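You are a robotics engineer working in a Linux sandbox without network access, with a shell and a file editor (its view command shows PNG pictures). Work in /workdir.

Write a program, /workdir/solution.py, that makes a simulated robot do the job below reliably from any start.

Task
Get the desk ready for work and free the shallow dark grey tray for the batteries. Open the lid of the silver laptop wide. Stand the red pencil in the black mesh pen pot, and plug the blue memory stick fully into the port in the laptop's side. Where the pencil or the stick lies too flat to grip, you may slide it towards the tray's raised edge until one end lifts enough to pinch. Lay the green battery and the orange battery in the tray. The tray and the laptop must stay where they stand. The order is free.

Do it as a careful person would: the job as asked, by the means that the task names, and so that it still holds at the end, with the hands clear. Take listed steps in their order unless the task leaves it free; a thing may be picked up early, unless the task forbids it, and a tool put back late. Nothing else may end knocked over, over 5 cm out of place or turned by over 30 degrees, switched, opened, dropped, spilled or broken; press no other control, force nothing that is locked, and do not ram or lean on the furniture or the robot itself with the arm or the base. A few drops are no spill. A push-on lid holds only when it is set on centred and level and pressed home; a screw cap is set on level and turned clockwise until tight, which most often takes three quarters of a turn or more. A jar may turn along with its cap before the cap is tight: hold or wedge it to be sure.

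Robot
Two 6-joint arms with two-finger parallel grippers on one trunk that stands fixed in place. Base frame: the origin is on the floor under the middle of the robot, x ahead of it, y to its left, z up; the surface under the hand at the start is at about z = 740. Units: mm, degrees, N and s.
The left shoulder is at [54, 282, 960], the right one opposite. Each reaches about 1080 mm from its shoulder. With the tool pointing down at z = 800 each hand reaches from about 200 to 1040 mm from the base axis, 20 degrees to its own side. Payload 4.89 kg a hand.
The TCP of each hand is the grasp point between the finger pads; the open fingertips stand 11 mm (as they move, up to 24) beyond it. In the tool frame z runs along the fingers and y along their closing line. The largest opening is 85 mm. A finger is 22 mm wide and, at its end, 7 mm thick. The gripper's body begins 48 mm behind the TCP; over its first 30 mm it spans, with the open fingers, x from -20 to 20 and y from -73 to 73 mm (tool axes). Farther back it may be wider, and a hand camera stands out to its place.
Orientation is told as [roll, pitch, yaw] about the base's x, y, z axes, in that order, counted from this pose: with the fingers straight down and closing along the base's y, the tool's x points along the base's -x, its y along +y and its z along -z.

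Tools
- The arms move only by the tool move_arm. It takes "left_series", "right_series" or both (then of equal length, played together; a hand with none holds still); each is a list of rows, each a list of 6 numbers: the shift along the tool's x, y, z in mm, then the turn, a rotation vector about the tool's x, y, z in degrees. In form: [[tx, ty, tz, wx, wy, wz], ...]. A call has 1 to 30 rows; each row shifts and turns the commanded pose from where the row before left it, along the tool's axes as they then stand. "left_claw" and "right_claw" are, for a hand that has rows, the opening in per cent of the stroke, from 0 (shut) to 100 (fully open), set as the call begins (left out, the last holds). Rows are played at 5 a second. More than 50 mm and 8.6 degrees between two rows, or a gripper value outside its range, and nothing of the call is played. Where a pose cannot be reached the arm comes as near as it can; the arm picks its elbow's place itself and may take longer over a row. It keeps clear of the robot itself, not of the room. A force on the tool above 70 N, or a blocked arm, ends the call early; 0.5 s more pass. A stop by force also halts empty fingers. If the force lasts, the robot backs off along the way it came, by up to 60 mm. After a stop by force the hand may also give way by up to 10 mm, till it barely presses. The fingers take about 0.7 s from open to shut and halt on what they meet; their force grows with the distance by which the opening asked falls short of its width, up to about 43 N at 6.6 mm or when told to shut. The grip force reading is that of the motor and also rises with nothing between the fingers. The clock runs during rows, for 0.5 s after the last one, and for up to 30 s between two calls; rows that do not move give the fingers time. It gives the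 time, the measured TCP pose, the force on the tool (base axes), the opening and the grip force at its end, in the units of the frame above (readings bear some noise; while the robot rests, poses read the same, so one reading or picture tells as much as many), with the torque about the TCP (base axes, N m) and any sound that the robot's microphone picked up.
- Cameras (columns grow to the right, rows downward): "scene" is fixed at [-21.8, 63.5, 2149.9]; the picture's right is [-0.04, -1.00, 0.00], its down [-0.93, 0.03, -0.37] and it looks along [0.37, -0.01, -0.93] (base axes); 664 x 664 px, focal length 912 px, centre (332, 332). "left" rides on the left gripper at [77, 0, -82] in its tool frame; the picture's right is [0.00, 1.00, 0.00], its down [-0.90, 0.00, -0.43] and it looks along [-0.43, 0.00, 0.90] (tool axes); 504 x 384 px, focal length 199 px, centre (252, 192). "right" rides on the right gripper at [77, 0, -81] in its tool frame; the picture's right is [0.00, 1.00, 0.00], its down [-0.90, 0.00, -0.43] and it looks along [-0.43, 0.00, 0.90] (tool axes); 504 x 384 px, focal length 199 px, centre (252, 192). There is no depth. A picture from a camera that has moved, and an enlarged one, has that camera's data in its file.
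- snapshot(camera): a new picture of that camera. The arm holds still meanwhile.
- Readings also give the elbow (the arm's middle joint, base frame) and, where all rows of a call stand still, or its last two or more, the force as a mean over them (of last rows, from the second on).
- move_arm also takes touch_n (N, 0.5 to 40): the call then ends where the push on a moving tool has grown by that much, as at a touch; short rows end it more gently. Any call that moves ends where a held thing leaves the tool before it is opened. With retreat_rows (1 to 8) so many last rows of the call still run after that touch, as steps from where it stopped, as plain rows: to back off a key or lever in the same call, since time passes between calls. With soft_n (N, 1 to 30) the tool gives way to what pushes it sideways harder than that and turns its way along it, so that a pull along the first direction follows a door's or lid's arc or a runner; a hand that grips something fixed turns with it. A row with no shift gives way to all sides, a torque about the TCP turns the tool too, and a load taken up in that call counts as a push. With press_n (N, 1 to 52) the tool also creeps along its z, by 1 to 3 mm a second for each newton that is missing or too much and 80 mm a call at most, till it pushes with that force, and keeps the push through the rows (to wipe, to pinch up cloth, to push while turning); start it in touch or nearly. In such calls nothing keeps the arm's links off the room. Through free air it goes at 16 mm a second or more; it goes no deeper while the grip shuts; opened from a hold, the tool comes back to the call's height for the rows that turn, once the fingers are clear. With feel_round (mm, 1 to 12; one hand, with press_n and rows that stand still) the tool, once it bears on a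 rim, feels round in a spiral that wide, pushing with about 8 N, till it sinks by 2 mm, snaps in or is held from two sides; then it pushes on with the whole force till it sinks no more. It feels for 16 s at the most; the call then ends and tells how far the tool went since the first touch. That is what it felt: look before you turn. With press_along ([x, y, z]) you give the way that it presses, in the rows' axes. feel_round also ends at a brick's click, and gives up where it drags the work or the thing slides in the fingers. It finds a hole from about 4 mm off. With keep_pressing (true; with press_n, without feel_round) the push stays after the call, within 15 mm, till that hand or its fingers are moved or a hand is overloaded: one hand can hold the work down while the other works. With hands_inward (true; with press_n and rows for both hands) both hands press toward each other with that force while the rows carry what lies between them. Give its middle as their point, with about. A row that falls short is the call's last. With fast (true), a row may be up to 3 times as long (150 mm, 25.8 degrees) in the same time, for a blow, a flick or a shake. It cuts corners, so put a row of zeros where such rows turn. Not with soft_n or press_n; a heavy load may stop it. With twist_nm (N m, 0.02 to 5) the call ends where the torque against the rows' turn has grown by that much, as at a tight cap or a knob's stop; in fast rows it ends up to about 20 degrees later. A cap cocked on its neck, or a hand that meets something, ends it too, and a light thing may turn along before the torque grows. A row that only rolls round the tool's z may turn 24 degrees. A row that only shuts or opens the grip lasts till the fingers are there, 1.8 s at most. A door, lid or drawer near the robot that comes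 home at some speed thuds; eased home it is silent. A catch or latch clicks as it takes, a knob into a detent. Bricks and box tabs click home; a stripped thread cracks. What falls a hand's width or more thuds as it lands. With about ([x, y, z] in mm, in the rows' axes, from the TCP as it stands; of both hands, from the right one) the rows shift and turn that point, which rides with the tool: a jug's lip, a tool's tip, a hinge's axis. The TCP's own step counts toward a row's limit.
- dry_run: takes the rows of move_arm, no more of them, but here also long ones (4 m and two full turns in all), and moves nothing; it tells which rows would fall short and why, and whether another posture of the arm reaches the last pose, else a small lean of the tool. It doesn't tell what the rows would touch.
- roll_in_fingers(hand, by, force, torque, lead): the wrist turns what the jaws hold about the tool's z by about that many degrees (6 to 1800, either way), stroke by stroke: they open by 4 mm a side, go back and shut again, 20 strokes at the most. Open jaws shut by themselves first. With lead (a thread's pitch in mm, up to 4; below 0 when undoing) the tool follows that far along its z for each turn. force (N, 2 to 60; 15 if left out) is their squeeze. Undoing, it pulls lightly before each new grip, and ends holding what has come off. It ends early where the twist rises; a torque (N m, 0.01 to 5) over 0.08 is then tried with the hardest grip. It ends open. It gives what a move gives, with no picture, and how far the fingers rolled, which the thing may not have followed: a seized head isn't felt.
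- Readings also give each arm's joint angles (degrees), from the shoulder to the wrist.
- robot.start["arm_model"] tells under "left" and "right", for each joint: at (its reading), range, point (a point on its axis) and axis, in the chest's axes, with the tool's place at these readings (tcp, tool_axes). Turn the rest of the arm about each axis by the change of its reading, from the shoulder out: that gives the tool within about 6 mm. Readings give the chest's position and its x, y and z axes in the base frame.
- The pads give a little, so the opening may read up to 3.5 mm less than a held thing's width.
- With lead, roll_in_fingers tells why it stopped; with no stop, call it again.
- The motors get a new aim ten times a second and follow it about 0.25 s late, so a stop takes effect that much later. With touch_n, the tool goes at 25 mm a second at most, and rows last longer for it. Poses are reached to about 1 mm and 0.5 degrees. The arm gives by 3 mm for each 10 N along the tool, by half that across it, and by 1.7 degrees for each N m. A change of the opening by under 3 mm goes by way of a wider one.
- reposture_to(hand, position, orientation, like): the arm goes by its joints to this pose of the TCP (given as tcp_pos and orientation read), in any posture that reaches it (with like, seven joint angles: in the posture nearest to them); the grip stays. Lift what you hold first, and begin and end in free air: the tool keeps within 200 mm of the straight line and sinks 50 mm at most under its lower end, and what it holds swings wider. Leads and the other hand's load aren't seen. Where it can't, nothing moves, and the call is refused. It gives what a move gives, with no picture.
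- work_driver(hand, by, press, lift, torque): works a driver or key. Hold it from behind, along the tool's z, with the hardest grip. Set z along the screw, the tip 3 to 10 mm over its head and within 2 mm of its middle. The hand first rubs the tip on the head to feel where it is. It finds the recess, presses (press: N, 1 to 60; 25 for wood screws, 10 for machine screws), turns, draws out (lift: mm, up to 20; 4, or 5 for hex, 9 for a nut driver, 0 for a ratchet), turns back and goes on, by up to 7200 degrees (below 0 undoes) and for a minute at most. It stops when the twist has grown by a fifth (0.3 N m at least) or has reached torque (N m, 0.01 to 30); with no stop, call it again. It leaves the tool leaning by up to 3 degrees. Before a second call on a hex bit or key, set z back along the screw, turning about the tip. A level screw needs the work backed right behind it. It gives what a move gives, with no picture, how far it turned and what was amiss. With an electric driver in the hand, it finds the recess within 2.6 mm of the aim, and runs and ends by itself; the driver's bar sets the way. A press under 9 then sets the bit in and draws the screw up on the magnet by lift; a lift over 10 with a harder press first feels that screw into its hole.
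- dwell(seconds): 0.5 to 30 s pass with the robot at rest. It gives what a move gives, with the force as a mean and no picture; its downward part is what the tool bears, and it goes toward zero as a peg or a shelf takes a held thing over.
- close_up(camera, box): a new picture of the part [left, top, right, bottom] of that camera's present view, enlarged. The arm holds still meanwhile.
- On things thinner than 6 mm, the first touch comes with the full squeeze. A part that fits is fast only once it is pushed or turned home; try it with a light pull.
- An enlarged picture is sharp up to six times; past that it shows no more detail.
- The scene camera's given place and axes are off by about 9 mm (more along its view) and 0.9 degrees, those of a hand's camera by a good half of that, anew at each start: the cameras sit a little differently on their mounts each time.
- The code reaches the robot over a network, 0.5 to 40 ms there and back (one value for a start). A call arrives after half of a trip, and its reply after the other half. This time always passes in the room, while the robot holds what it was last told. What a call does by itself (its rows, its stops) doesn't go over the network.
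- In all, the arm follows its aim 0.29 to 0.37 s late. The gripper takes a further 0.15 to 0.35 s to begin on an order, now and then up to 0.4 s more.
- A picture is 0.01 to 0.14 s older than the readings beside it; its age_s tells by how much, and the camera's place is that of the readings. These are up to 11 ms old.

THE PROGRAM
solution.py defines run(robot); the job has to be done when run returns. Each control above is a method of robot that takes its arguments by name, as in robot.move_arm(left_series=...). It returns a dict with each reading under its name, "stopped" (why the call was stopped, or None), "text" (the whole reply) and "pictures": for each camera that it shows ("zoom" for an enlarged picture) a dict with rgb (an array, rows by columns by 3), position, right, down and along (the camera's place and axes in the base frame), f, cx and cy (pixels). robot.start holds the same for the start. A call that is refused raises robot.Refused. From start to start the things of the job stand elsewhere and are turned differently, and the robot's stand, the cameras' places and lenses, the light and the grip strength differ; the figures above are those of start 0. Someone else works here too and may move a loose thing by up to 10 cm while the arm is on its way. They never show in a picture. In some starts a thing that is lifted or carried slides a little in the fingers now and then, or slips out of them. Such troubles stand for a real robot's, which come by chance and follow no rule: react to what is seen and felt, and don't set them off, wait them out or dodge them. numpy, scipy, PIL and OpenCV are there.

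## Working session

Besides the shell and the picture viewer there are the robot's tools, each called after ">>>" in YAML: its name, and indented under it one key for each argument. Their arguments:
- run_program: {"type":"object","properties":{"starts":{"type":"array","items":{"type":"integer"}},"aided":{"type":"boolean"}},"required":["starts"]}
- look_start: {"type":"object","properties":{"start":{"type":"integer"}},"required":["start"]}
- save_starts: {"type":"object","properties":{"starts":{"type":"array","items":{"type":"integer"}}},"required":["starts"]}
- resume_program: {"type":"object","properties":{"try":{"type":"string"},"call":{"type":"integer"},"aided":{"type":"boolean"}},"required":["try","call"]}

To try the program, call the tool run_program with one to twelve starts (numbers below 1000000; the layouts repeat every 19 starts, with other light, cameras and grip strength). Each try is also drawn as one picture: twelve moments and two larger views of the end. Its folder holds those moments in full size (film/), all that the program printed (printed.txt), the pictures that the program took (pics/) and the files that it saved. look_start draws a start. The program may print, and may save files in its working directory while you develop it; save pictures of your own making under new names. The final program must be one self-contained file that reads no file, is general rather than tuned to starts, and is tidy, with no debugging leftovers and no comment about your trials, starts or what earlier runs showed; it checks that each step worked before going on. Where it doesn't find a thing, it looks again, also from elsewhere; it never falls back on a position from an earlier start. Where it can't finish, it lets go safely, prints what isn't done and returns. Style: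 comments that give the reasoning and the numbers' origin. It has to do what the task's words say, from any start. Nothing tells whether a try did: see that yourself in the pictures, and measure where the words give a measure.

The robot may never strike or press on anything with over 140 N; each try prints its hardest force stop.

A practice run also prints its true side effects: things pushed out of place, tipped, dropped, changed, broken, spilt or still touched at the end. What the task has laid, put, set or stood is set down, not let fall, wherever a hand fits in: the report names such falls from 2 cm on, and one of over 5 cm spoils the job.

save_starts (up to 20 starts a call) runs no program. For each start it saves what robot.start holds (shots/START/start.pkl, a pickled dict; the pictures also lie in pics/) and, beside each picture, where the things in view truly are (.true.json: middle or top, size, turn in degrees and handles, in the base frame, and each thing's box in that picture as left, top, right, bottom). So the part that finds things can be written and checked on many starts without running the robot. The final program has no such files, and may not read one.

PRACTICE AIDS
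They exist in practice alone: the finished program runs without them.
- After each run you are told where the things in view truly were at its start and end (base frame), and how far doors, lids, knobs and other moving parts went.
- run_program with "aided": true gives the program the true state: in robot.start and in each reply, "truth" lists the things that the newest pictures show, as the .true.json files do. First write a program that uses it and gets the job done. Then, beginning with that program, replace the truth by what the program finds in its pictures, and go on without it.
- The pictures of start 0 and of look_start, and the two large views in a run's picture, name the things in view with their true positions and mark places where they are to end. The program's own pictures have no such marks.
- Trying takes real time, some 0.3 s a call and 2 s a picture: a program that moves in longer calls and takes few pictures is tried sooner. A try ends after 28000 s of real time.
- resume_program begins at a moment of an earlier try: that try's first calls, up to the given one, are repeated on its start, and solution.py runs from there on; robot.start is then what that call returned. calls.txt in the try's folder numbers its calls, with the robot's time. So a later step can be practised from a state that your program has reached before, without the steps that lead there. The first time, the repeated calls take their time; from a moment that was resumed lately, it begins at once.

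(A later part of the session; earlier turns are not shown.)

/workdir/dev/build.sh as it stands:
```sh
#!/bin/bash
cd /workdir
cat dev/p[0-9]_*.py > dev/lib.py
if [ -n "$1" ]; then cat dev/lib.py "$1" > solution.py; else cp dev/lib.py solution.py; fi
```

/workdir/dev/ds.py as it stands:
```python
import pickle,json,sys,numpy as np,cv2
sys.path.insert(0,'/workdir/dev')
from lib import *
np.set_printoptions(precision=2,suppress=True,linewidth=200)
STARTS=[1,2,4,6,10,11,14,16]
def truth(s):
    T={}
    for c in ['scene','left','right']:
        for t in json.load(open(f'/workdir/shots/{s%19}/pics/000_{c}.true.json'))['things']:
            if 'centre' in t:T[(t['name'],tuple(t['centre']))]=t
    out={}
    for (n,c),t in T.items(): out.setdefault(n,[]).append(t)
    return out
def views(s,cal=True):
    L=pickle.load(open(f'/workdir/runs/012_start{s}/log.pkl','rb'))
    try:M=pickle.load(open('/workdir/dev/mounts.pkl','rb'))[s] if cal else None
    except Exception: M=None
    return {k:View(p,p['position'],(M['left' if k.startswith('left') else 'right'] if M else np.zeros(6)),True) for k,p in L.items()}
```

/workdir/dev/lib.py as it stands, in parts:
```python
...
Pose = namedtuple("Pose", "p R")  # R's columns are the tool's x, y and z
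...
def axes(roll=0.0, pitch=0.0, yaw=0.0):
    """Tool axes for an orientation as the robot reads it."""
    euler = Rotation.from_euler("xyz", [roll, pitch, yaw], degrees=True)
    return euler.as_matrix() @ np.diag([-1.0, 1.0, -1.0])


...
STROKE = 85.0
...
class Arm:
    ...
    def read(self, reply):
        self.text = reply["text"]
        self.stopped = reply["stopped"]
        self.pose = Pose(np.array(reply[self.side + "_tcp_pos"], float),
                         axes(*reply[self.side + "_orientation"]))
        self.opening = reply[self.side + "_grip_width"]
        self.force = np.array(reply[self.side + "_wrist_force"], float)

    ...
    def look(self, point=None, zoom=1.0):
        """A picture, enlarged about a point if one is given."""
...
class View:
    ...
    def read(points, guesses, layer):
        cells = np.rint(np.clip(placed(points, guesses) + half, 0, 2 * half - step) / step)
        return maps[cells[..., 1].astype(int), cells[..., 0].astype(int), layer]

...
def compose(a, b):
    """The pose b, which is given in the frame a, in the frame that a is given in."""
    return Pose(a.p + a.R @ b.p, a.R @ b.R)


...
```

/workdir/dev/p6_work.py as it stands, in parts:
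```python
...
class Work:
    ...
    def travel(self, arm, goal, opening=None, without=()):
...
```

```bash
cd /workdir/dev; cat p6_work.py
```

```text
# ----------------------------------------------------------------- the work

SURE, LIKELY = 0.55, 0.3     # scores: things in plain view reach 0.55 to 0.9, look-alikes 0.35
LID_AIM, LID_WIDE = 112.0, 105.0     # a few degrees more and the lid would reach the monitor
TOUCH = 3.0                  # N; ten times the force reading's noise
CARRY = 25.0                 # mm a row with a thing in hand: if it slips, it doesn't roll far

# Places to look from, as (x, y from the tray; height; yaw). The first of each
# arm takes in its whole side of the desk; the rest see round what may be in the way.
VANTAGES = {
    "right": [(20, -70, 1220, 0), (70, -260, 1060, 0), (70, 60, 1060, 0),
              (90, -130, 1040, 90), (-20, -130, 1040, -90)],
    "left": [(10, 350, 1220, 0), (20, 540, 1060, 0), (-20, 200, 1060, 0)],
}
# To calibrate, likewise: far and near, and at both ends of a base line, tell
# the camera's shift from its turn. Fingertips at 890 clear all that is on the desk.
CALIBRATION = [(10, -70, 1160, 0), (-50, -70, 900, 0), (-80, -70, 920, 90),
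               (80, -70, 920, 90), (80, -70, 920, -90), (-80, -70, 920, -90)]


class Work:
    """The five jobs, and the looking, fetching and laying down that they share."""

    def __init__(self, robot):
        self.left, self.right = Arm(robot, "left"), Arm(robot, "right")
        self.scene = Scene()
        self.plugged = False
        self.jobs = {
            "open the laptop's lid": (self.open_lid, lambda: self.scene.lid >= LID_WIDE),
            "plug in the memory stick": (self.plug_in, lambda: self.plugged),
            "lay the green battery in the tray":
                (lambda: self.lay_in_tray(GREEN), lambda: self.scene.lies_in_tray(GREEN)),
            "lay the orange battery in the tray":
                (lambda: self.lay_in_tray(ORANGE), lambda: self.scene.lies_in_tray(ORANGE)),
            "stand the pencil in the pot": (self.stand_pencil, lambda: self.scene.pencil_stands),
        }

    def undone(self):
        return [name for name, (_, done) in self.jobs.items() if not done()]

    # ------------------------------------------------------------- moving

    def travel(self, arm, goal, opening=None, without=()):
        balls = hand_balls(arm.opening if opening is None else max(opening, arm.opening))
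        if arm.holds:
            balls = np.vstack([balls, bar_balls(arm.holds, arm.held)])
        if self.scene.foot is None:      # nothing is known yet, and all poses are high up
            poses = arm.swing(arm.aim, goal)
        else:
            poses = route(self.scene, arm, goal, balls, without)
        arm.go(*poses, opening=opening, step=CARRY if arm.holds else 48.0, rest=2)

    def park(self, arm):
        """High up before its own shoulder, an arm is out of the other's way."""
        rest = Pose(np.array([400.0, 1.1 * arm.base[1], 1230.0]), axes())
        if np.linalg.norm(arm.aim.p - rest.p) > 5:
            self.travel(arm, rest, opening=STROKE)

    def take_turn(self, arm):
        self.park(self.left if arm is self.right else self.right)

    def look_from(self, arm, place):
        x, y, z, yaw = place
        self.travel(arm, at_height(Pose(self.scene.tray.p + [x, y, 0], axes(yaw=yaw)), z), STROKE)

    def feel(self, arm, pose, way, before, beyond):
        """Creep along the way through the pose; how far past it something was touched."""
        arm.go(shifted(pose, -before * way))
        if arm.move([shifted(pose, beyond * way)], step=1.2, touch=TOUCH):
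            return None
        self.check_hold(arm)
        return float((arm.pose.p - pose.p) @ way)

    # ------------------------------------------------------------ looking

    def get_bearings(self):
        """Find the tray, calibrate both cameras beside it, then find what stays put."""
        scene = self.scene
        self.park(self.left)
        for y in (-190.0, -400.0, 50.0):
            self.travel(self.right, Pose(np.array([450.0, y, 1200.0]), axes()))
            scene.tray, score = fit_tray(self.right.panorama(), (450, y), (250, 350))
            if score >= SURE:
                break
        else:
            raise Trouble("the tray was not found")
        for arm in (self.left, self.right):
            self.take_turn(arm)
            views = []
            for place in CALIBRATION:
                self.look_from(arm, place)
                views.append(arm.look())
            arm.mount = mount_error(views, scene.tray.p + [10, -70, 0])
            if arm is self.left:
                self.find_laptop()
        for place in VANTAGES["right"]:
            self.look_from(self.right, place)
            view = self.right.panorama()
            self.note_tray(view)
            foot, score = fit_foot(view, scene.tray.p + [250, 0, 0], 140)
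            if score >= LIKELY:
                scene.foot = foot
                return
        raise Trouble("the monitor's foot was not found")

    def find_laptop(self):
        """The laptop with its lid low, anywhere before the left arm."""
        for place in VANTAGES["left"]:
            self.look_from(self.left, place)
            guesses = lattice(*around(self.left.pose.p, 144, 24), np.arange(-30, 31, 7.5),
                              [16, 26, 36])
            laptop, lid, score = fit_laptop(self.left.panorama(), guesses, lid_faces_up=True)
            if score >= 0.45:
                self.scene.laptop, self.scene.lid = laptop, lid
                return
        raise Trouble("the laptop was not found")

    def note_laptop(self):
        """The laptop's place, and the lid's angle whatever it has become."""
        scene, arm = self.scene, self.left
        self.take_turn(arm)
        self.travel(arm, compose(scene.laptop, Pose(np.array([-70.0, 0, 440]), axes(pitch=-12))),
                    STROKE)
        view = arm.look()
        known = [*around(scene.laptop.p, 8, 8), [bearing(scene.laptop.R[:, 0])]]
        fits = [fit_laptop(view, lattice(*known, angles), faces_up) for angles, faces_up in
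                ((np.arange(14, 45, 3), True), (np.arange(45, 131, 3), False))]
        laptop, lid, score = max(fits, key=lambda fit: fit[2])
        if score < LIKELY:
            raise Trouble("the laptop could not be made out")
        scene.laptop, scene.lid = laptop, lid

    def note_tray(self, view):
        tray, score = fit_tray(view, self.scene.tray.p, 24)
        if score >= 0.7:
            self.scene.tray = tray

    def note_pot(self, view, centre, reach):
        pot, score = fit_pot(view, centre, reach)
        if score >= SURE:
            self.scene.pot = pot
        return score >= SURE

    def locate(self, view, kind, centre, reach):
        """A bar's pose and score; where it lies on something, it is that much nearer."""
        level = DESK + kind.height / 2
        bar, score = fit_bar(view, kind, Pose(np.array([*centre[:2], level]), np.eye(3)), reach)
        level += self.scene.ground(bar.p) - DESK
        return Pose(view.on_level(view.pixels(bar.p), level), bar.R), score

    def survey(self, *wanted):
        """Note where everything is; look from elsewhere till the wanted things are seen."""
        scene, scores = self.scene, {}
        loose = [kind for kind in BARS if not (kind is STICK and self.plugged)]
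        for kind in wanted:
            scene.bars.pop(kind, None)
        pot_seen = False
        for arm in (self.right, self.left):
            for place in VANTAGES[arm.side]:
                self.take_turn(arm)
                self.look_from(arm, place)
                view = self.hide_lid(arm.panorama())
                centre = np.array([scene.tray.p[0] + 50, arm.pose.p[1]])
                pot_seen = pot_seen or self.note_pot(view, centre, (240, 360))
                for kind in loose:
                    if scores.get(kind, 0) < SURE:
                        bar, score = self.locate(view, kind, centre, (200, 330))
                        if score > scores.get(kind, LIKELY if kind in wanted else 0.45):
                            scene.bars[kind], scores[kind] = bar, score
                if pot_seen and all(scores.get(kind, 0) >= SURE for kind in wanted):
                    return
        for kind in wanted:
            if kind not in scene.bars:
                raise Trouble(f"the {kind.name} was not found")

    def hide_lid(self, view):
        """What the laptop's screen shows must not be taken for a thing."""
        laptop = self.scene.laptop
        known = np.array([[*laptop.p[:2], bearing(laptop.R[:, 0]), self.scene.lid]])
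        corners = on_lid(rectangle(LAPTOP), known, 0.0)[0]
        if ((corners - view.p) @ view.R[:, 2] > 30).all():
            cv2.fillConvexPoly(view.rgb, view.pixels(corners).astype(np.int32), (90, 90, 90))
        return view

    def look_closely(self, arm, kind):
        """Measure a bar and its neighbours from just above it."""
        scene = self.scene
        below = arm.pose.p + (HOVER + 20) * arm.pose.R[:, 2]
        view = self.hide_lid(arm.look(below, zoom=2.2))
        self.note_tray(view)
        for other in list(scene.bars):
            bar, score = self.locate(view, other, below, 110)
            if other is kind and score < 0.4:
                raise Trouble(f"the {kind.name} is no longer where it was seen")
            if other is kind or score >= SURE:
                scene.bars[other] = bar
        bar, score = self.locate(view, kind, scene.bars[kind].p, 10)
        if score >= 0.4:
            scene.bars[kind] = bar

    def note_held(self, arm, view=None):
        """Follow a slide along the pads by the picture; gives the bar's pose as seen."""
        expected = compose(arm.pose, arm.held)
        view = view or arm.look(expected.p, zoom=1.0 if arm.holds is PENCIL else 3.0)
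        seen, score = fit_bar(view, arm.holds, expected, 30)
        if score < LIKELY:
            return None
        slide = unit(np.cross(arm.pose.R[:, 1], expected.R[:, 2]))
        slide *= slide @ (seen.p - expected.p)
        arm.held = shifted(arm.held, arm.pose.R.T @ slide)
        return seen

    # ------------------------------------------------ fetching and laying

    def check_hold(self, arm):
        """Shut fingers read under 3 mm; the thinnest thing reads 4 or more."""
        if arm.holds and arm.opening < 3.0:
            kind, arm.holds = arm.holds, None
            raise Trouble(f"the {kind.name} slipped out of the fingers")

    def pick(self, arm, kind):
        """Take a bar that a survey has found, and lift it by 25 mm."""
        scene = self.scene
        self.take_turn(arm)
        grip = choose_grip(scene, arm, kind)
        for _ in range(3):
            self.travel(arm, backed(grip.pose, HOVER), grip.opening)
            self.look_closely(arm, kind)
            grip, before = choose_grip(scene, arm, kind), grip
            if (np.linalg.norm(grip.pose.p - before.pose.p) < 15
                    and np.trace(before.pose.R.T @ grip.pose.R) > 2.9):
                break
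        else:
            self.travel(arm, backed(grip.pose, HOVER), grip.opening)
        arm.go(backed(grip.pose, HOVER), backed(grip.pose, 30), opening=grip.opening, rest=2)

        # A last look, since it may have been moved while the hand came down.
        bar, way = scene.bars[kind], grip.pose.R[:, 2]
        tips = grip.pose.p + 20 * way
        seen, score = self.locate(arm.look(tips, 1.5 if kind is PENCIL else 3.0), kind, bar.p, 20)
        off = (tips - seen.p) @ seen.R
        if score < 0.25 or abs(off[1]) > 4 or np.linalg.norm(seen.p - bar.p) > 15:
            raise Trouble(f"the {kind.name} is no longer where it was seen")

        # Open fingers are shorter than shut ones, so they touch the ground farther on.
        spare = 1.0 / -way[2] + tip_reach(grip.width) - tip_reach(grip.opening)
        depth = self.feel(arm, backed(grip.pose, -spare), way, before=9, beyond=5)
        if depth is not None and depth < -4.5:
            raise Trouble(f"a finger came down on something beside the {kind.name}")
        pose = backed(grip.pose, -(depth or 0.0))
        arm.settle(pose)
        arm.grip(0)
        if not grip.width - 4.5 < arm.opening < grip.width + 2.5:
            width = arm.opening
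            arm.grip(grip.opening)
            raise Trouble(f"the fingers shut to {width:.0f} mm on the {kind.name}")
        held = compose(inverse(grip.pose), scene.bars.pop(kind))
        held.p[1] = 0.0                  # the fingers have centred it
        arm.holds, arm.held = kind, shifted(held, -arm.pose.R.T @ way * ((arm.pose.p - pose.p) @ way))
        arm.go(backed(pose, 25), step=10)
        self.check_hold(arm)

    def lay(self, arm, beds, room=7.0):
        """Lower the held bar onto the best of the beds till it touches, and let go."""
        scene, kind = self.scene, arm.holds
        opening = arm.opening + 10
        pose = choose_bed(scene, arm, kind, arm.held, opening, beds, room)
        self.travel(arm, backed(pose, 25))
        bed = compose(pose, arm.held)
        self.note_held(arm)              # it may have slid on the way
        pose = compose(bed, inverse(arm.held))
        arm.go(backed(pose, 25))
        if self.feel(arm, pose, pose.R[:, 2], before=14, beyond=9) is None:
            raise Trouble(f"the {kind.name} touched nothing where it should lie")
        arm.holds = None
        scene.bars[kind] = bed
        arm.grip(opening)
        arm.go(backed(arm.aim, 50))

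    def recover(self, arm):
        """After trouble: draw back, and lay what is held on the desk."""
        if arm.opening < 3.0:
            arm.holds = None
        if arm.aim.p[2] < DESK + 60:
            arm.go(shifted(arm.aim, UP * 40))
        if arm.holds:
            near = arm.pose.p if arm.holds is not STICK else self.scene.tray.p + [0, 120, 0]
            self.lay(arm, desk_beds(self.scene, arm.holds, np.array([*near[:2], DESK])), 45.0)

    # ----------------------------------------------------------- the jobs

    def open_lid(self):
        """Shut fingers reach under the lid's edge and push it along its arc.

        They point 35 degrees down and 35 to the left, with the camera below,
        so that the hand stays clear of the lid from the first to the last.
        """
        scene, arm = self.scene, self.right
        self.take_turn(arm)
        R = pointing(turn(UP, 35) @ turn([0, 1, 0], 35) @ heading(0), -UP)

        def under(radius, angle):
            tips = HINGE + turn([0, 1, 0], angle) @ [-radius, -30.0, 0.0]
            return compose(scene.laptop, Pose(tips - tip_reach(0) * R[:, 2], R))

        entry = max(scene.lid - 7.5, 8.0)        # 30 mm below the lid
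        self.travel(arm, under(295, entry), opening=0)
        if arm.move([under(225, entry)], touch=5.0):
            # The hinge takes 5 to 7 N; more than 12 means that the lid has met something.
            arm.move([under(225, angle) for angle in np.linspace(entry, LID_AIM, 20)], touch=12.0)
        arm.go(shifted(arm.aim, -70 * scene.laptop.R[:, 0]))
        scene.lid = max(scene.lid, LID_AIM)      # assumed, to steer clear of it, till seen
        self.note_laptop()
        if scene.lid < LID_WIDE:
            raise Trouble(f"the lid stands at {scene.lid:.0f} degrees")

    def lay_in_tray(self, kind):
        self.survey(kind)
        if not self.scene.lies_in_tray(kind):
            self.pick(self.right, kind)
            self.lay(self.right, tray_beds(self.scene, kind))
            self.survey(kind)

    def plug_in(self):
        """Carry the stick to the port; lay it down there and grip anew if it sits badly."""
        scene, arm = self.scene, self.left
        self.survey(STICK)
        port = compose(scene.laptop, Pose(PORT, turn(UP, -90)))     # its x points into the port
        # Bare desk before the port; behind it lie the laptop's lead and other things.
        beds = [(compose(port, Pose(np.array([-out, -ahead, STICK.height / 2 - PORT[2]]),
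                                    np.eye(3))), out / 20) for out in (50, 60) for ahead in (60,)]
        for _ in range(3):
            self.pick(arm, STICK)
            upright = arm.held.R[0, 0] < -0.99           # level, with the camera behind
            if upright and self.push_home(arm, port):
                return
            self.lay(arm, beds)
        raise Trouble("the stick did not snap into the port")

    def push_home(self, arm, port):
        """Line the held stick up by the picture and push till the port snaps shut on it."""
        way, across = port.R[:, 0], port.R[:, 1]

        def seated():
            return compose(shifted(port, -way * STICK.length / 2), inverse(arm.held))

        def withdrawn():
            """With the port in view. 7 mm up, the fingers pass over what lies behind."""
            return shifted(seated(), 7 * UP - 20 * way)

        self.travel(arm, withdrawn())
        for higher in (0.0, 1.2, -1.2):
            for _ in range(2):
                arm.settle(withdrawn())
                view = arm.look(port.p - 34 * way + 5 * UP, zoom=4.0)
                before = arm.held
                stick = self.note_held(arm, view)
                slot, contrast = fit_port(view, compose(port, Pose(np.zeros(3), turn(UP, 90))))
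                if stick is None or contrast < 0.15:
                    return False
                # Stick and slot are in one picture, so the camera's error cancels.
                bias = (stick.p - compose(arm.pose, arm.held).p) @ across
                port, change = Pose(slot - bias * across, port.R), slot - bias * across - port.p
                print("   port", np.round(change @ port.R, 1), "bias", round(bias, 1), "slid",
                      np.round(arm.held.p - before.p, 1), "c", round(contrast, 2))
                if abs(change @ across) < 2:
                    break
            goal = shifted(seated(), higher * UP)
            arm.go(shifted(goal, 7 * UP - 10 * way), step=5)
            arm.settle(shifted(goal, -10 * way))
            arm.move([shifted(goal, 5 * way)], step=0.8, touch=7.0)
            snapped = "snap" in arm.text
            self.check_hold(arm)
            print("   push", higher, np.round((arm.pose.p - goal.p) @ port.R, 1), snapped)
            if snapped:
                break
            arm.go(shifted(arm.aim, -10 * way), step=3)
            arm.go(shifted(arm.aim, 7 * UP))
        else:
            return False
        arm.holds = None
        arm.grip(arm.opening + 9)
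        arm.go(backed(arm.aim, 45), step=15, rest=2)
        home = shifted(port, -way * STICK.length / 2)
        seen, score = fit_bar(arm.look(home.p, zoom=4.0), STICK, home, 15)
        gap = (home.p - seen.p) @ way
        print("   gap", round(gap, 1), round(score, 2))
        if score < LIKELY or gap > 3.5:
            raise Trouble("the stick did not stay in the port")
        self.plugged = True
        return True

    def stand_pencil(self):
        """Slide the pencil into the pot along its own length till it bears on the floor."""
        scene, arm = self.scene, self.right
        self.survey(PENCIL)
        self.pick(arm, PENCIL)
        self.note_held(arm)
        pose, out = choose_stand(scene, arm, arm.held)
        self.travel(arm, shifted(pose, ENTRY * out))
        if not arm.move([shifted(pose, 25 * out)], step=5, touch=TOUCH):
            arm.go(shifted(pose, ENTRY * out), step=CARRY)
            raise Trouble("the pencil met something on its way into the pot")
        depth = self.feel(arm, pose, -out, before=25, beyond=14)
        print("   depth", depth)
        if depth is None:
            arm.go(shifted(pose, ENTRY * out), step=CARRY)
            raise Trouble("the pencil did not reach the pot's floor")
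        arm.holds = None
        arm.grip(RELEASE)
        arm.go(backed(arm.aim, RETREAT))
        arm.go(shifted(arm.aim, 60 * UP))
        scene.pencil_stands = True               # assumed, to steer clear of it, till seen
        self.note_pencil()

    def note_pencil(self):
        """Whether the pencil shows above the pot's rim, from one side or another."""
        scene, arm = self.scene, self.right
        for place in VANTAGES["right"]:
            self.look_from(arm, place)
            view = arm.look(scene.pot.p + POT_HEIGHT * UP, zoom=2.5)
            self.note_pot(view, scene.pot.p, 110)
            red = pencil_in_pot(view, scene.pot)
            print("   red", round(red, 2))
            if red > 0.6:
                return
        scene.pencil_stands = False
        raise Trouble("the pencil is not in the pot")


def run(robot):
    work = Work(robot)
    try:
        work.get_bearings()
    except Trouble as trouble:
        print(f"Nothing is done: {trouble}.")
        return
    # A job that has failed twice waits for the others, which may be in its way.
    failures = dict.fromkeys(work.jobs, 0)
    while todo := [name for name in work.undone() if failures[name] < 6]:
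        name = min(todo, key=lambda name: failures[name] // 2)
        try:
            work.jobs[name][0]()
        except Trouble as trouble:
            print(f"Trying to {name}: {trouble}.")
            for arm in (work.left, work.right):
                work.recover(arm)
        failures[name] += name in work.undone()
    for arm in (work.left, work.right):
        work.park(arm)
    print("Not done: " + "; ".join(work.undone()) + "." if work.undone() else "All done.")
```

```bash
cd /workdir/dev; cat hook.py rl.py t12.py; ls /workdir/runs | tail
```

```text
# ---- development hooks (not part of the final program)
import pickle as _pk, traceback as _tb, time as _time
_LOG=[];_VIEWS={}
def _wrap(name):
    f=globals()[name]
    def g(view,*a,**k):
        r=f(view,*a,**k)
        vs=view if isinstance(view,list) else [view]
        for v in vs:
            if not hasattr(v,'_id'):
                v._id=len(_VIEWS);_VIEWS[v._id]=dict(png=cv2.imencode('.png',v.rgb.astype('u1'))[1].tobytes(),f=v.focal,c=v.centre,given=tuple(v.given),p=v.p,R=v.R)
        plain=lambda x:tuple(plain(y) for y in x) if isinstance(x,tuple) else x
        who=[fr.name for fr in _tb.extract_stack()[:-1] if fr.filename==_tb.extract_stack()[-1].filename][-3:]
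        _LOG.append(dict(f=name,views=[v._id for v in vs],args=plain(tuple(a)),kw=k,res=plain(r),who=who,t=_T[0]))
        return r
    globals()[name]=g
for _n in ('fit_bar','fit_tray','fit_pot','fit_foot','fit_laptop','fit_port','pencil_in_pot','mount_error'):_wrap(_n)
_T=[0.];_MOVES=[]
_read=Arm.read
def _rd(self,reply):
    _read(self,reply);_T[0]=reply['time']
    extra=[l for l in reply['text'].split('\n') if l.startswith('heard')]
    who=[fr.name for fr in _tb.extract_stack()[:-2] if fr.filename==_tb.extract_stack()[-1].filename][-4:]
    _MOVES.append(dict(t=reply['time'],side=self.side,p=self.pose.p,R=self.pose.R,w=self.opening,F=self.force,stop=self.stopped,heard=extra,who=who))
    if extra or (self.stopped and 'as much as was asked' not in self.stopped):print('  ',reply['time'],self.side,who[-2:],'' if 'as much as was asked' in (self.stopped or '') else self.stopped,extra)
Arm.read=_rd
_run=run
def run(robot):
    try:_run(robot)
    finally:
        print('time',_T[0]);_pk.dump(dict(log=_LOG,views=_VIEWS,moves=_MOVES),open('log.pkl','wb'))
from ds import *
import glob
def loadrun(name):
    d=glob.glob(f'/workdir/runs/{name}*')[0];L=pickle.load(open(d+'/log.pkl','rb'))
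    def view(i):
        m=L['views'][i];rgb=cv2.imdecode(np.frombuffer(m['png'],'u1'),1)
        R=m['given'][1];v=View(dict(rgb=rgb,f=m['f'],cx=m['c'][0]+.5,cy=m['c'][1]+.5,right=R[:,0],down=R[:,1],along=R[:,2]),m['given'][0],np.zeros(6),True);v.p,v.R=m['p'],m['R'];return v
    return L,view
def show(ims,cols,out='/workdir/pics/a.png',labels=None):
    h=max(i.shape[0] for i in ims);w=max(i.shape[1] for i in ims);M=np.zeros((h*((len(ims)+cols-1)//cols),w*cols,3),'u1')
    for k,i in enumerate(ims):
        i=np.ascontiguousarray(i.clip(0,255).astype('u1'))
        if labels:cv2.putText(i,str(labels[k]),(4,14),0,.45,(255,255,0),1)
        M[k//cols*h:k//cols*h+i.shape[0],k%cols*w:k%cols*w+i.shape[1]]=i
    cv2.imwrite(out,M[...,::-1])
def brief(e):
    r=e['res'];f=e['f']
    if f=='fit_bar':return f"{e['args'][0][0][:6]} {r[0][0].round(1)} {bearing(r[0][1][:,0]):.0f} q{r[1]:.2f}"
    if f in('fit_tray','fit_pot','fit_foot'):return f"{f[4:]} {r[0][0][:2].round(1)} {bearing(r[0][1][:,0]):.1f} q{r[1]:.2f}"
    if f=='fit_laptop':return f"laptop {r[0][0][:2].round(1)} {bearing(r[0][1][:,0]):.1f} lid{r[1]:.1f} q{r[2]:.2f}"
    return f"{f} {r}"
if __name__=='__main__':
    L,view=loadrun(sys.argv[1]);last=None
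    for e in L['log']:
        if e['views']!=last:print(f"\n[{e['views'][0]}] t{e['t']:.0f} {e['who'][-2]}.{e['who'][-1]}:",end='')
        last=e['views'];print(' ',brief(e),end=';')
    print()
    if len(sys.argv)>2:
        ids=[int(a) for a in sys.argv[3:]];show([view(i).rgb for i in ids],int(sys.argv[2]),labels=ids)
from rl import *
L,view=loadrun('013_start0')
for e in L['log']:
    if e['f']=='mount_error': print(mount_error([view(i) for i in e['views']],*e['args']))
    if e['f']=='fit_laptop': print(brief(dict(e,res=fit_laptop(view(e['views'][0]),*e['args'],**e['kw']))))
011_start0
012_start1
012_start10
012_start11
012_start14
012_start16
012_start2
012_start4
012_start6
013_start0
```

```bash
cd /workdir/dev; ./build.sh dev/hook.py; python rl.py 013_start0 1 15; python - <<'E'
import cv2
a=cv2.imread('/workdir/pics/a.png');cv2.imwrite('/workdir/pics/a.png',cv2.resize(a,None,fx=2,fy=2,interpolation=cv2.INTER_CUBIC))
E
```

```text
[0] t4 run.get_bearings:  tray [442.7 -94.4] -0.1 q0.93;
[1] t29 run.get_bearings:  mount_error [ 3.33  1.18 -5.55 -0.11  0.82 -0.13];
[7] t40 get_bearings.find_laptop:  laptop [478.9 253.7] 4.2 lid24.5 q0.55;
[8] t63 run.get_bearings:  mount_error [ -2.08  11.34 -31.94   0.05  -0.61   0.49];
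[14] t73 get_bearings.note_tray:  tray [444.9 -92.9] -0.6 q0.64;  foot [ 679.  -138.2] 0.4 q0.44;
[15] t109 open_lid.note_laptop:  laptop [477.7 252.4] 3.5 lid-2.3 q0.59;  laptop [477.3 250.2] 3.7 lid116.0 q0.47;
[16] t130 survey.note_pot:  pot [ 581.7 -228. ] 0.0 q0.69;  green  [ 324.9 -330.6  747. ] -35 q0.70;  orange [ 340.1 -165.7  747. ] -117 q0.76;  pencil [388.7 -22.4 743.8] -178 q0.80;  memory [ 441.8 -119.9  743.5] 95 q0.59;
[17] t147 look_closely.note_tray:  tray [440.1 -99. ] 0.2 q0.72;  green  [ 294.7 -275.7  747. ] 0 q0.00;  orange [ 341.5 -166.6  747. ] -118 q0.71;  pencil [390.3 -27.1 743.8] -177 q0.77;  memory [ 439.3 -119.8  743.5] 92 q0.85;  memory [ 439.5 -119.6  743.5] 92 q0.85;
[18] t155 pick.locate:  memory [ 440.  -116.8  743.5] 91 q0.86;
[19] t183 push_home.note_held:  memory [503.5 471.3 753.5] -86 q0.90;  fit_port (array([506.26, 433.02, 746.2 ]), 1.4946954250335693);
[20] t199 push_home.locate:  memory [504.3 451.8 743.5] -87 q0.91;
[21] t209 survey.note_pot:  pot [ 581.5 -227.9] 0.0 q0.68;  green  [ 325.2 -330.6  747. ] -36 q0.71;  orange [ 340.3 -165.9  747. ] -116 q0.77;  pencil [389.2 -22.3 743.8] -178 q0.80;
```

View /workdir/pics/a.png

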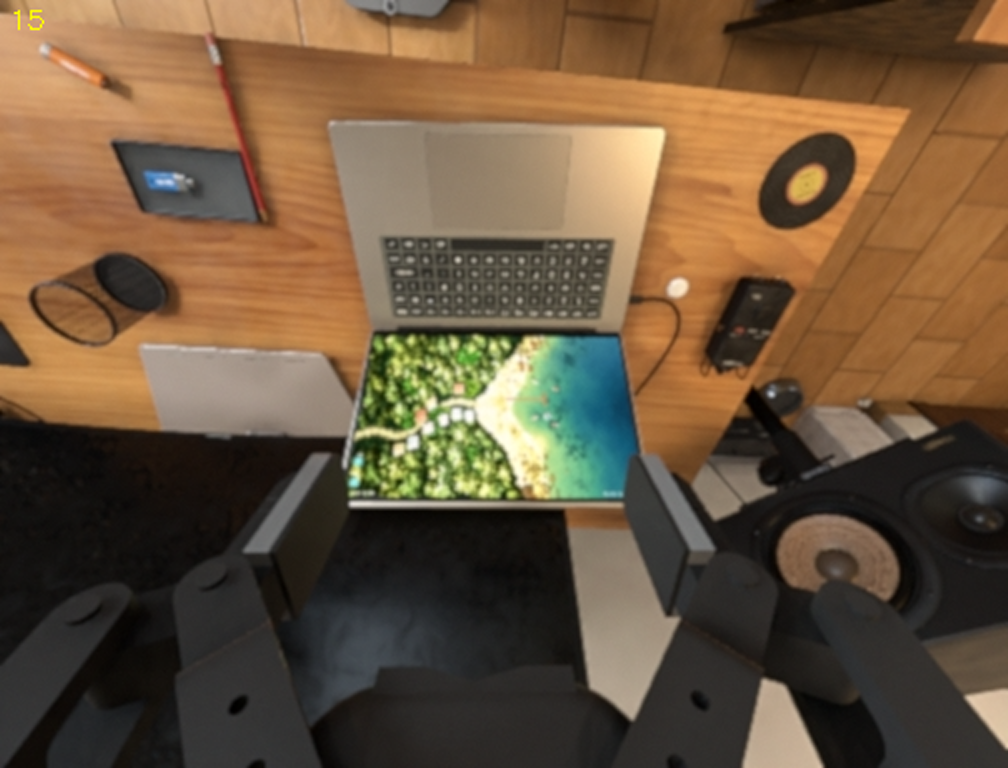

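```bash
cd /workdir/dev; python - <<'E'
import re
s=open('p6_work.py').read()
old=s[s.index('        self.travel(arm, compose(scene.laptop, Pose(np.array([-70.0'):s.index('        view = arm.look()\n        known')]
s=s.replace(old,'''        # From above the keyboard, the lid's edge moves most with its angle.
        self.travel(arm, compose(scene.laptop, Pose(np.array([100.0, 0, 510]), axes())), STROKE)
''')
s=s.replace("(np.arange(45, 131, 3), False)","(np.arange(45, 125, 3), False)")
open('p6_work.py','w').write(s)
E
./build.sh dev/hook.py
```

```text
(no output)
```

>>> run_program:
  starts: [0]

```text
start 0: the program ran to its end; ended at 379 s after 146 calls; force stops 0; side effects: none; picture: runs/014_start0/film.png
truly, at the start (base frame, mm): laptop lid middle [490.0, 255.0, 805.0], turned to 24.4 degrees (shut 0.0, open 130.0); pencil middle [391.0, -28.0, 744.0], turned 2.0 degrees; pen pot middle [571.0, -223.0, 789.0], turned 98.0 degrees; memory stick middle [440.0, -121.0, 747.0], turned 90.0 degrees; laptop middle [478.0, 254.0, 746.0], turned 8.0 degrees; rechargeable battery middle [329.0, -323.0, 747.0], turned -123.0 degrees; battery tray top [440.0, -100.0, 744.0], turned -90.0 degrees; rechargeable battery middle [342.0, -167.0, 747.0], turned 154.0 degrees; curved monitor middle [765.0, -121.0, 1043.0], turned to 0.0 degrees (shut -3.0, open 14.0); monitor stand middle [783.0, -118.0, 925.0], turned -89.0 degrees; laptop trackpad middle [412.0, 250.0, 751.0], slid to -0.0 (shut 0.0, open 1.0); battery tray middle [440.0, -100.0, 744.0], turned -90.0 degrees
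truly, at the end (base frame, mm): laptop lid middle [648.0, 266.0, 863.0], turned to 112.5 degrees (shut 0.0, open 130.0); pencil middle [583.0, -214.0, 815.0], turned -140.0 degrees; pen pot middle [571.0, -223.0, 789.0], turned 98.0 degrees; memory stick middle [505.0, 456.0, 746.0], turned -168.0 degrees; laptop middle [478.0, 254.0, 746.0], turned 5.0 degrees; rechargeable battery middle [435.0, -130.0, 751.0], turned -89.0 degrees; battery tray top [440.0, -100.0, 744.0], turned -90.0 degrees; rechargeable battery middle [431.0, -75.0, 751.0], turned 90.0 degrees
truly, parts that move: laptop lid turns from 0 (shut) to 130 (open) degrees: 24.4 at the start, 24.4 to 112.5 on the way, 112.5 at the end; curved monitor turns from -3 (shut) to 14 (open) degrees: 0 at the start, 0 to 0 on the way, 0 at the end; laptop trackpad slides from 0 (shut) to 1 (open) mm: -0 at the start, -0 to -0 on the way, -0 at the end; laptop enter key slides from 0 (shut) to 1 (open) mm: -0 at the start, -0 to -0 on the way, -0 at the end; interface line knob turns from 0 (shut) to 270 (open) degrees: 100 at the start, 100 to 100 on the way, 100 at the end; interface output knob turns from 0 (shut) to 270 (open) degrees: 170 at the start, 170 to 170 on the way, 170 at the end; interface gain knob turns from 0 (shut) to 270 (open) degrees: 0 at the start, 0 to 0 on the way, 0 at the end; laptop power key slides from 0 (shut) to 1 (open) mm: -0 at the start, -0 to -0 on the way, -0 at the end
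   port [-1.4  1.3  0. ] bias -0.1 slid [-2.7  0.   0. ] c 1.42
   177.0 left ['plug_in', 'push_home']  ['heard: snap']
   push 0.0 [ 1.3 -0.   0.5] True
   gap -0.7 0.9
   depth -1.3997884794309066
   red 1.0
All done.
time 379.3
```

View /workdir/runs/014_start0/film.png

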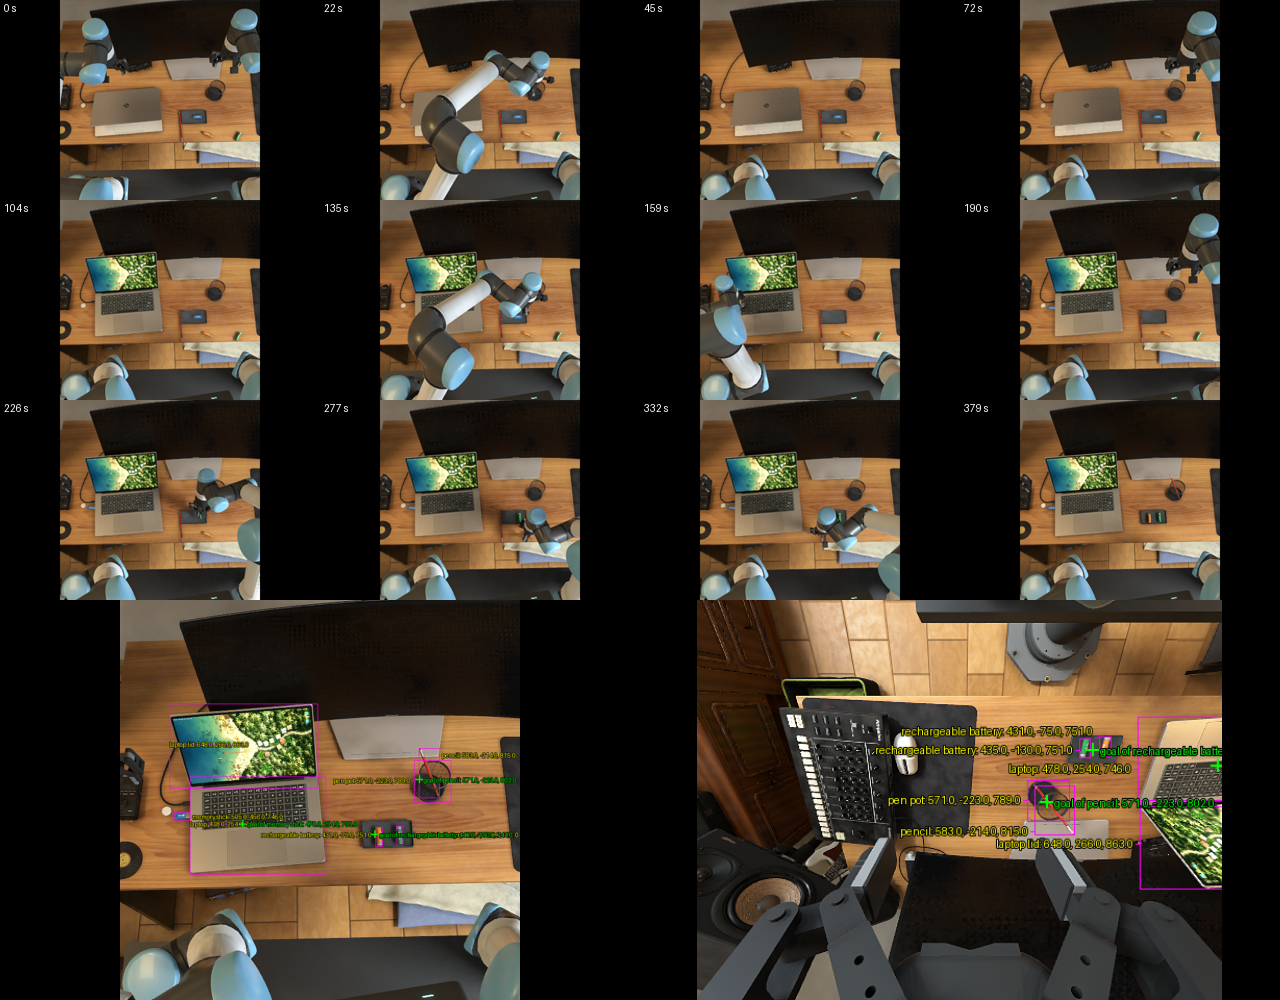

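```bash
cd /workdir/dev; python rl.py 014_start0
```

```text
[0] t4 run.get_bearings:  tray [442.8 -95.2] -0.2 q0.94;
[1] t30 run.get_bearings:  mount_error [ 3.83  0.79 -4.41 -0.1   0.73 -0.09];
[7] t39 get_bearings.find_laptop:  laptop [478.7 253.2] 3.9 lid24.6 q0.54;
[8] t64 run.get_bearings:  mount_error [-0.3   4.36 -5.87  0.56 -0.97  0.75];
[14] t72 get_bearings.note_tray:  tray [ 441.  -101.2] -0.9 q0.91;  foot [ 664.3 -134.5] -0.2 q0.44;
[15] t107 open_lid.note_laptop:  laptop [481.9 260.7] 0.5 lid12.1 q0.25;  laptop [476.2 252.2] 3.4 lid114.5 q0.52;
[16] t118 survey.note_pot:  pot [ 572.4 -223.7] 0.0 q0.73;  green  [ 326.5 -323.5  747. ] -38 q0.67;  orange [ 342.  -165.4  747. ] -116 q0.83;  pencil [391.8 -29.  743.8] -179 q0.87;  memory [ 440.3 -123.   743.5] 91 q0.68;
[17] t135 look_closely.note_tray:  tray [439.8 -99.5] 0.2 q0.79;  green  [ 295.7 -280.6  747. ] 0 q0.00;  orange [ 342.2 -166.5  747. ] -117 q0.73;  pencil [378.8 -28.6 743.8] -177 q0.48;  memory [ 439.3 -120.7  743.5] 92 q0.83;  memory [ 439.7 -120.2  743.5] 91 q0.87;
[18] t142 pick.locate:  memory [ 440.1 -117.5  743.5] 91 q0.87;
[19] t166 push_home.note_held:  memory [503.2 471.5 753.6] -87 q0.87;  fit_port (array([506.12, 434.17, 746.2 ]), 1.4224059581756592);
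[20] t181 plug_in.push_home:  memory [504.6 454.4 746.2] -86 q0.90;
[21] t190 survey.note_pot:  pot [ 571.8 -224.3] 0.0 q0.73;  green  [ 326.9 -323.7  747. ] -37 q0.67;  orange [ 342.1 -166.2  747. ] -117 q0.80;  pencil [391.7 -29.  743.8] -178 q0.88;
[22] t202 look_closely.note_tray:  tray [ 418.3 -109.6] 0.9 q0.10;  orange [ 343.  -158.8  747. ] 88 q0.64;  pencil [ 311.5 -478.1  743.8] 0 q0.00;  green  [ 331.  -324.8  747. ] -34 q0.81;  green  [ 330.8 -324.8  747. ] -35 q0.81;
[23] t210 pick.locate:  green  [ 332.6 -325.3  747. ] -35 q0.81;
[24] t226 lay.note_held:  green  [ 447.3 -129.3  775. ] 1 q0.65;
[25] t241 survey.note_pot:  pot [ 571.4 -225.1] 0.0 q0.73;  green  [ 434.5 -132.   747. ] -2 q0.66;  orange [ 342.3 -165.7  747. ] -118 q0.82;  pencil [391.4 -29.2 743.8] -179 q0.87;
[26] t251 survey.note_pot:  pot [ 572.5 -225. ] 0.0 q0.73;  green  [ 434.5 -132.1  747. ] -2 q0.65;  orange [ 342.3 -165.7  747. ] -118 q0.81;  pencil [391.3 -29.2 743.8] -179 q0.88;
[27] t263 look_closely.note_tray:  tray [440.9 -99.7] -1.2 q0.55;  pencil [372.6 -31.2 743.8] 179 q0.01;  green  [ 440.4 -127.6  747. ] 1 q0.69;  orange [ 343.6 -162.5  747. ] -118 q0.77;  orange [ 343.5 -162.4  747. ] -118 q0.76;
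[28] t271 pick.locate:  orange [ 344.3 -160.3  747. ] -118 q0.78;
[29] t289 lay.note_held:  orange [442.4 -68.7 775.7] -178 q0.58;
[30] t304 survey.note_pot:  pot [ 571.1 -224.7] 0.0 q0.74;  green  [ 433.9 -131.5  747. ] -0 q0.65;  orange [433.  -68.1 747. ] -179 q0.77;  pencil [391.3 -29.  743.8] -179 q0.88;
[31] t313 survey.note_pot:  pot [ 572.  -224.6] 0.0 q0.74;  green  [ 433.9 -131.8  747. ] -1 q0.65;  orange [433.  -68.1 747. ] -179 q0.76;  pencil [391.3 -29.  743.8] -178 q0.88;
[32] t325 look_closely.note_tray:  tray [ 440.5 -100.2] -1.0 q0.59;  green  [ 442.8 -132.2  747. ] -7 q0.52;  orange [456.8 -22.  747. ] -5 q0.13;  pencil [394.2 -28.9 743.8] -179 q0.84;  pencil [393.8 -28.9 743.8] -179 q0.83;
[33] t332 pick.locate:  pencil [395.3 -28.6 743.8] -179 q0.79;
[34] t342 stand_pencil.note_held:  pencil [388.5 -29.9 768.2] -179 q0.65;
[35] t376 note_pencil.note_pot:  pot [ 572.6 -225.6] 0.0 q0.76;  pencil_in_pot 1.0;
```

```bash
cd /workdir/runs/014_start0; ls; ls pics | head -8; ls film | head -20; head -c 1500 calls.txt; echo; tail -c 600 printed.txt
```

```text
calls.txt
film
film.png
log.pkl
pics
printed.txt
solution.py
000_left.json
000_left.png
000_right.json
000_right.png
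000_scene.json
000_scene.png
003_zoom.json
003_zoom.png
00_0s.png
01_22s.png
02_45s.png
03_72s.png
04_104s.png
05_135s.png
06_159s.png
07_190s.png
08_226s.png
09_277s.png
10_332s.png
11_379s.png
1 2.2 s move_arm
2 3.7 s move_arm
3 3.7 s close_up
4 3.7 s close_up
5 9.6 s move_arm
6 13.7 s move_arm
7 13.8 s snapshot
8 16.1 s move_arm
9 16.1 s snapshot
10 19.8 s move_arm
11 19.8 s snapshot
12 21.7 s move_arm
13 21.8 s snapshot
14 27.9 s move_arm
15 27.9 s snapshot
16 29.8 s move_arm
17 29.8 s snapshot
18 39.1 s move_arm
19 39.1 s close_up
20 39.1 s close_up
21 45.3 s move_arm
22 47.8 s move_arm
23 47.8 s snapshot
24 50.1 s move_arm
25 50.1 s snapshot
26 53.6 s move_arm
27 53.7 s snapshot
28 55.6 s move_arm
29 55.6 s snapshot
30 61.5 s move_arm
31 61.6 s snapshot
32 63.5 s move_arm
33 63.5 s snapshot
34 71.7 s move_arm
35 71.8 s close_up
36 71.8 s close_up
37 78.0 s move_arm
38 81.5 s move_arm
39 97.3 s move_arm
40 98.6 s move_arm
41 104.3 s move_arm
42 107.3 s move_arm
43 107.3 s snapshot
44 115.1 s move_arm
45 118.1 s move_arm
46 118.1 s close_up
47 118.1 s close_up
48 128.4 s move_arm
49 135.2 s move_arm
50 135.2 s close_up
51 142.3 s move_arm
52 142.3 s close_up
53 144.5 s move_arm
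54 147.0 s move_arm
55 148.3 s move_arm
56 150.6 s move_arm
57 152.1 s move_arm
58 158.8 s move_arm
59 161.1 s move_arm
60 162.4 s move_arm
61 163.7 s move_arm
62 165.0 s move_arm
63 166.3 s move_arm
64 166.3 s close_up
65 169.0 s move_arm
66 170.3 s move_arm
67 171.6 s move_arm
68 172.8 s move_arm
69 177.0 s move_arm
70 179.1 s move_arm
71 180.8 s move_arm
72 180.9 s close_up
73 186.8 s move_arm
74 189.8 s move_arm
75 189.8 s close_up
76 189.8 s close_up
77 202.0 s move_arm
78 202.0 s clo
   port [-1.4  1.3  0. ] bias -0.1 slid [-2.7  0.   0. ] c 1.42
   177.0 left ['plug_in', 'push_home']  ['heard: snap']
   push 0.0 [ 1.3 -0.   0.5] True
   gap -0.7 0.9
   depth -1.3997884794309066
   red 1.0
All done.
time 379.3
```

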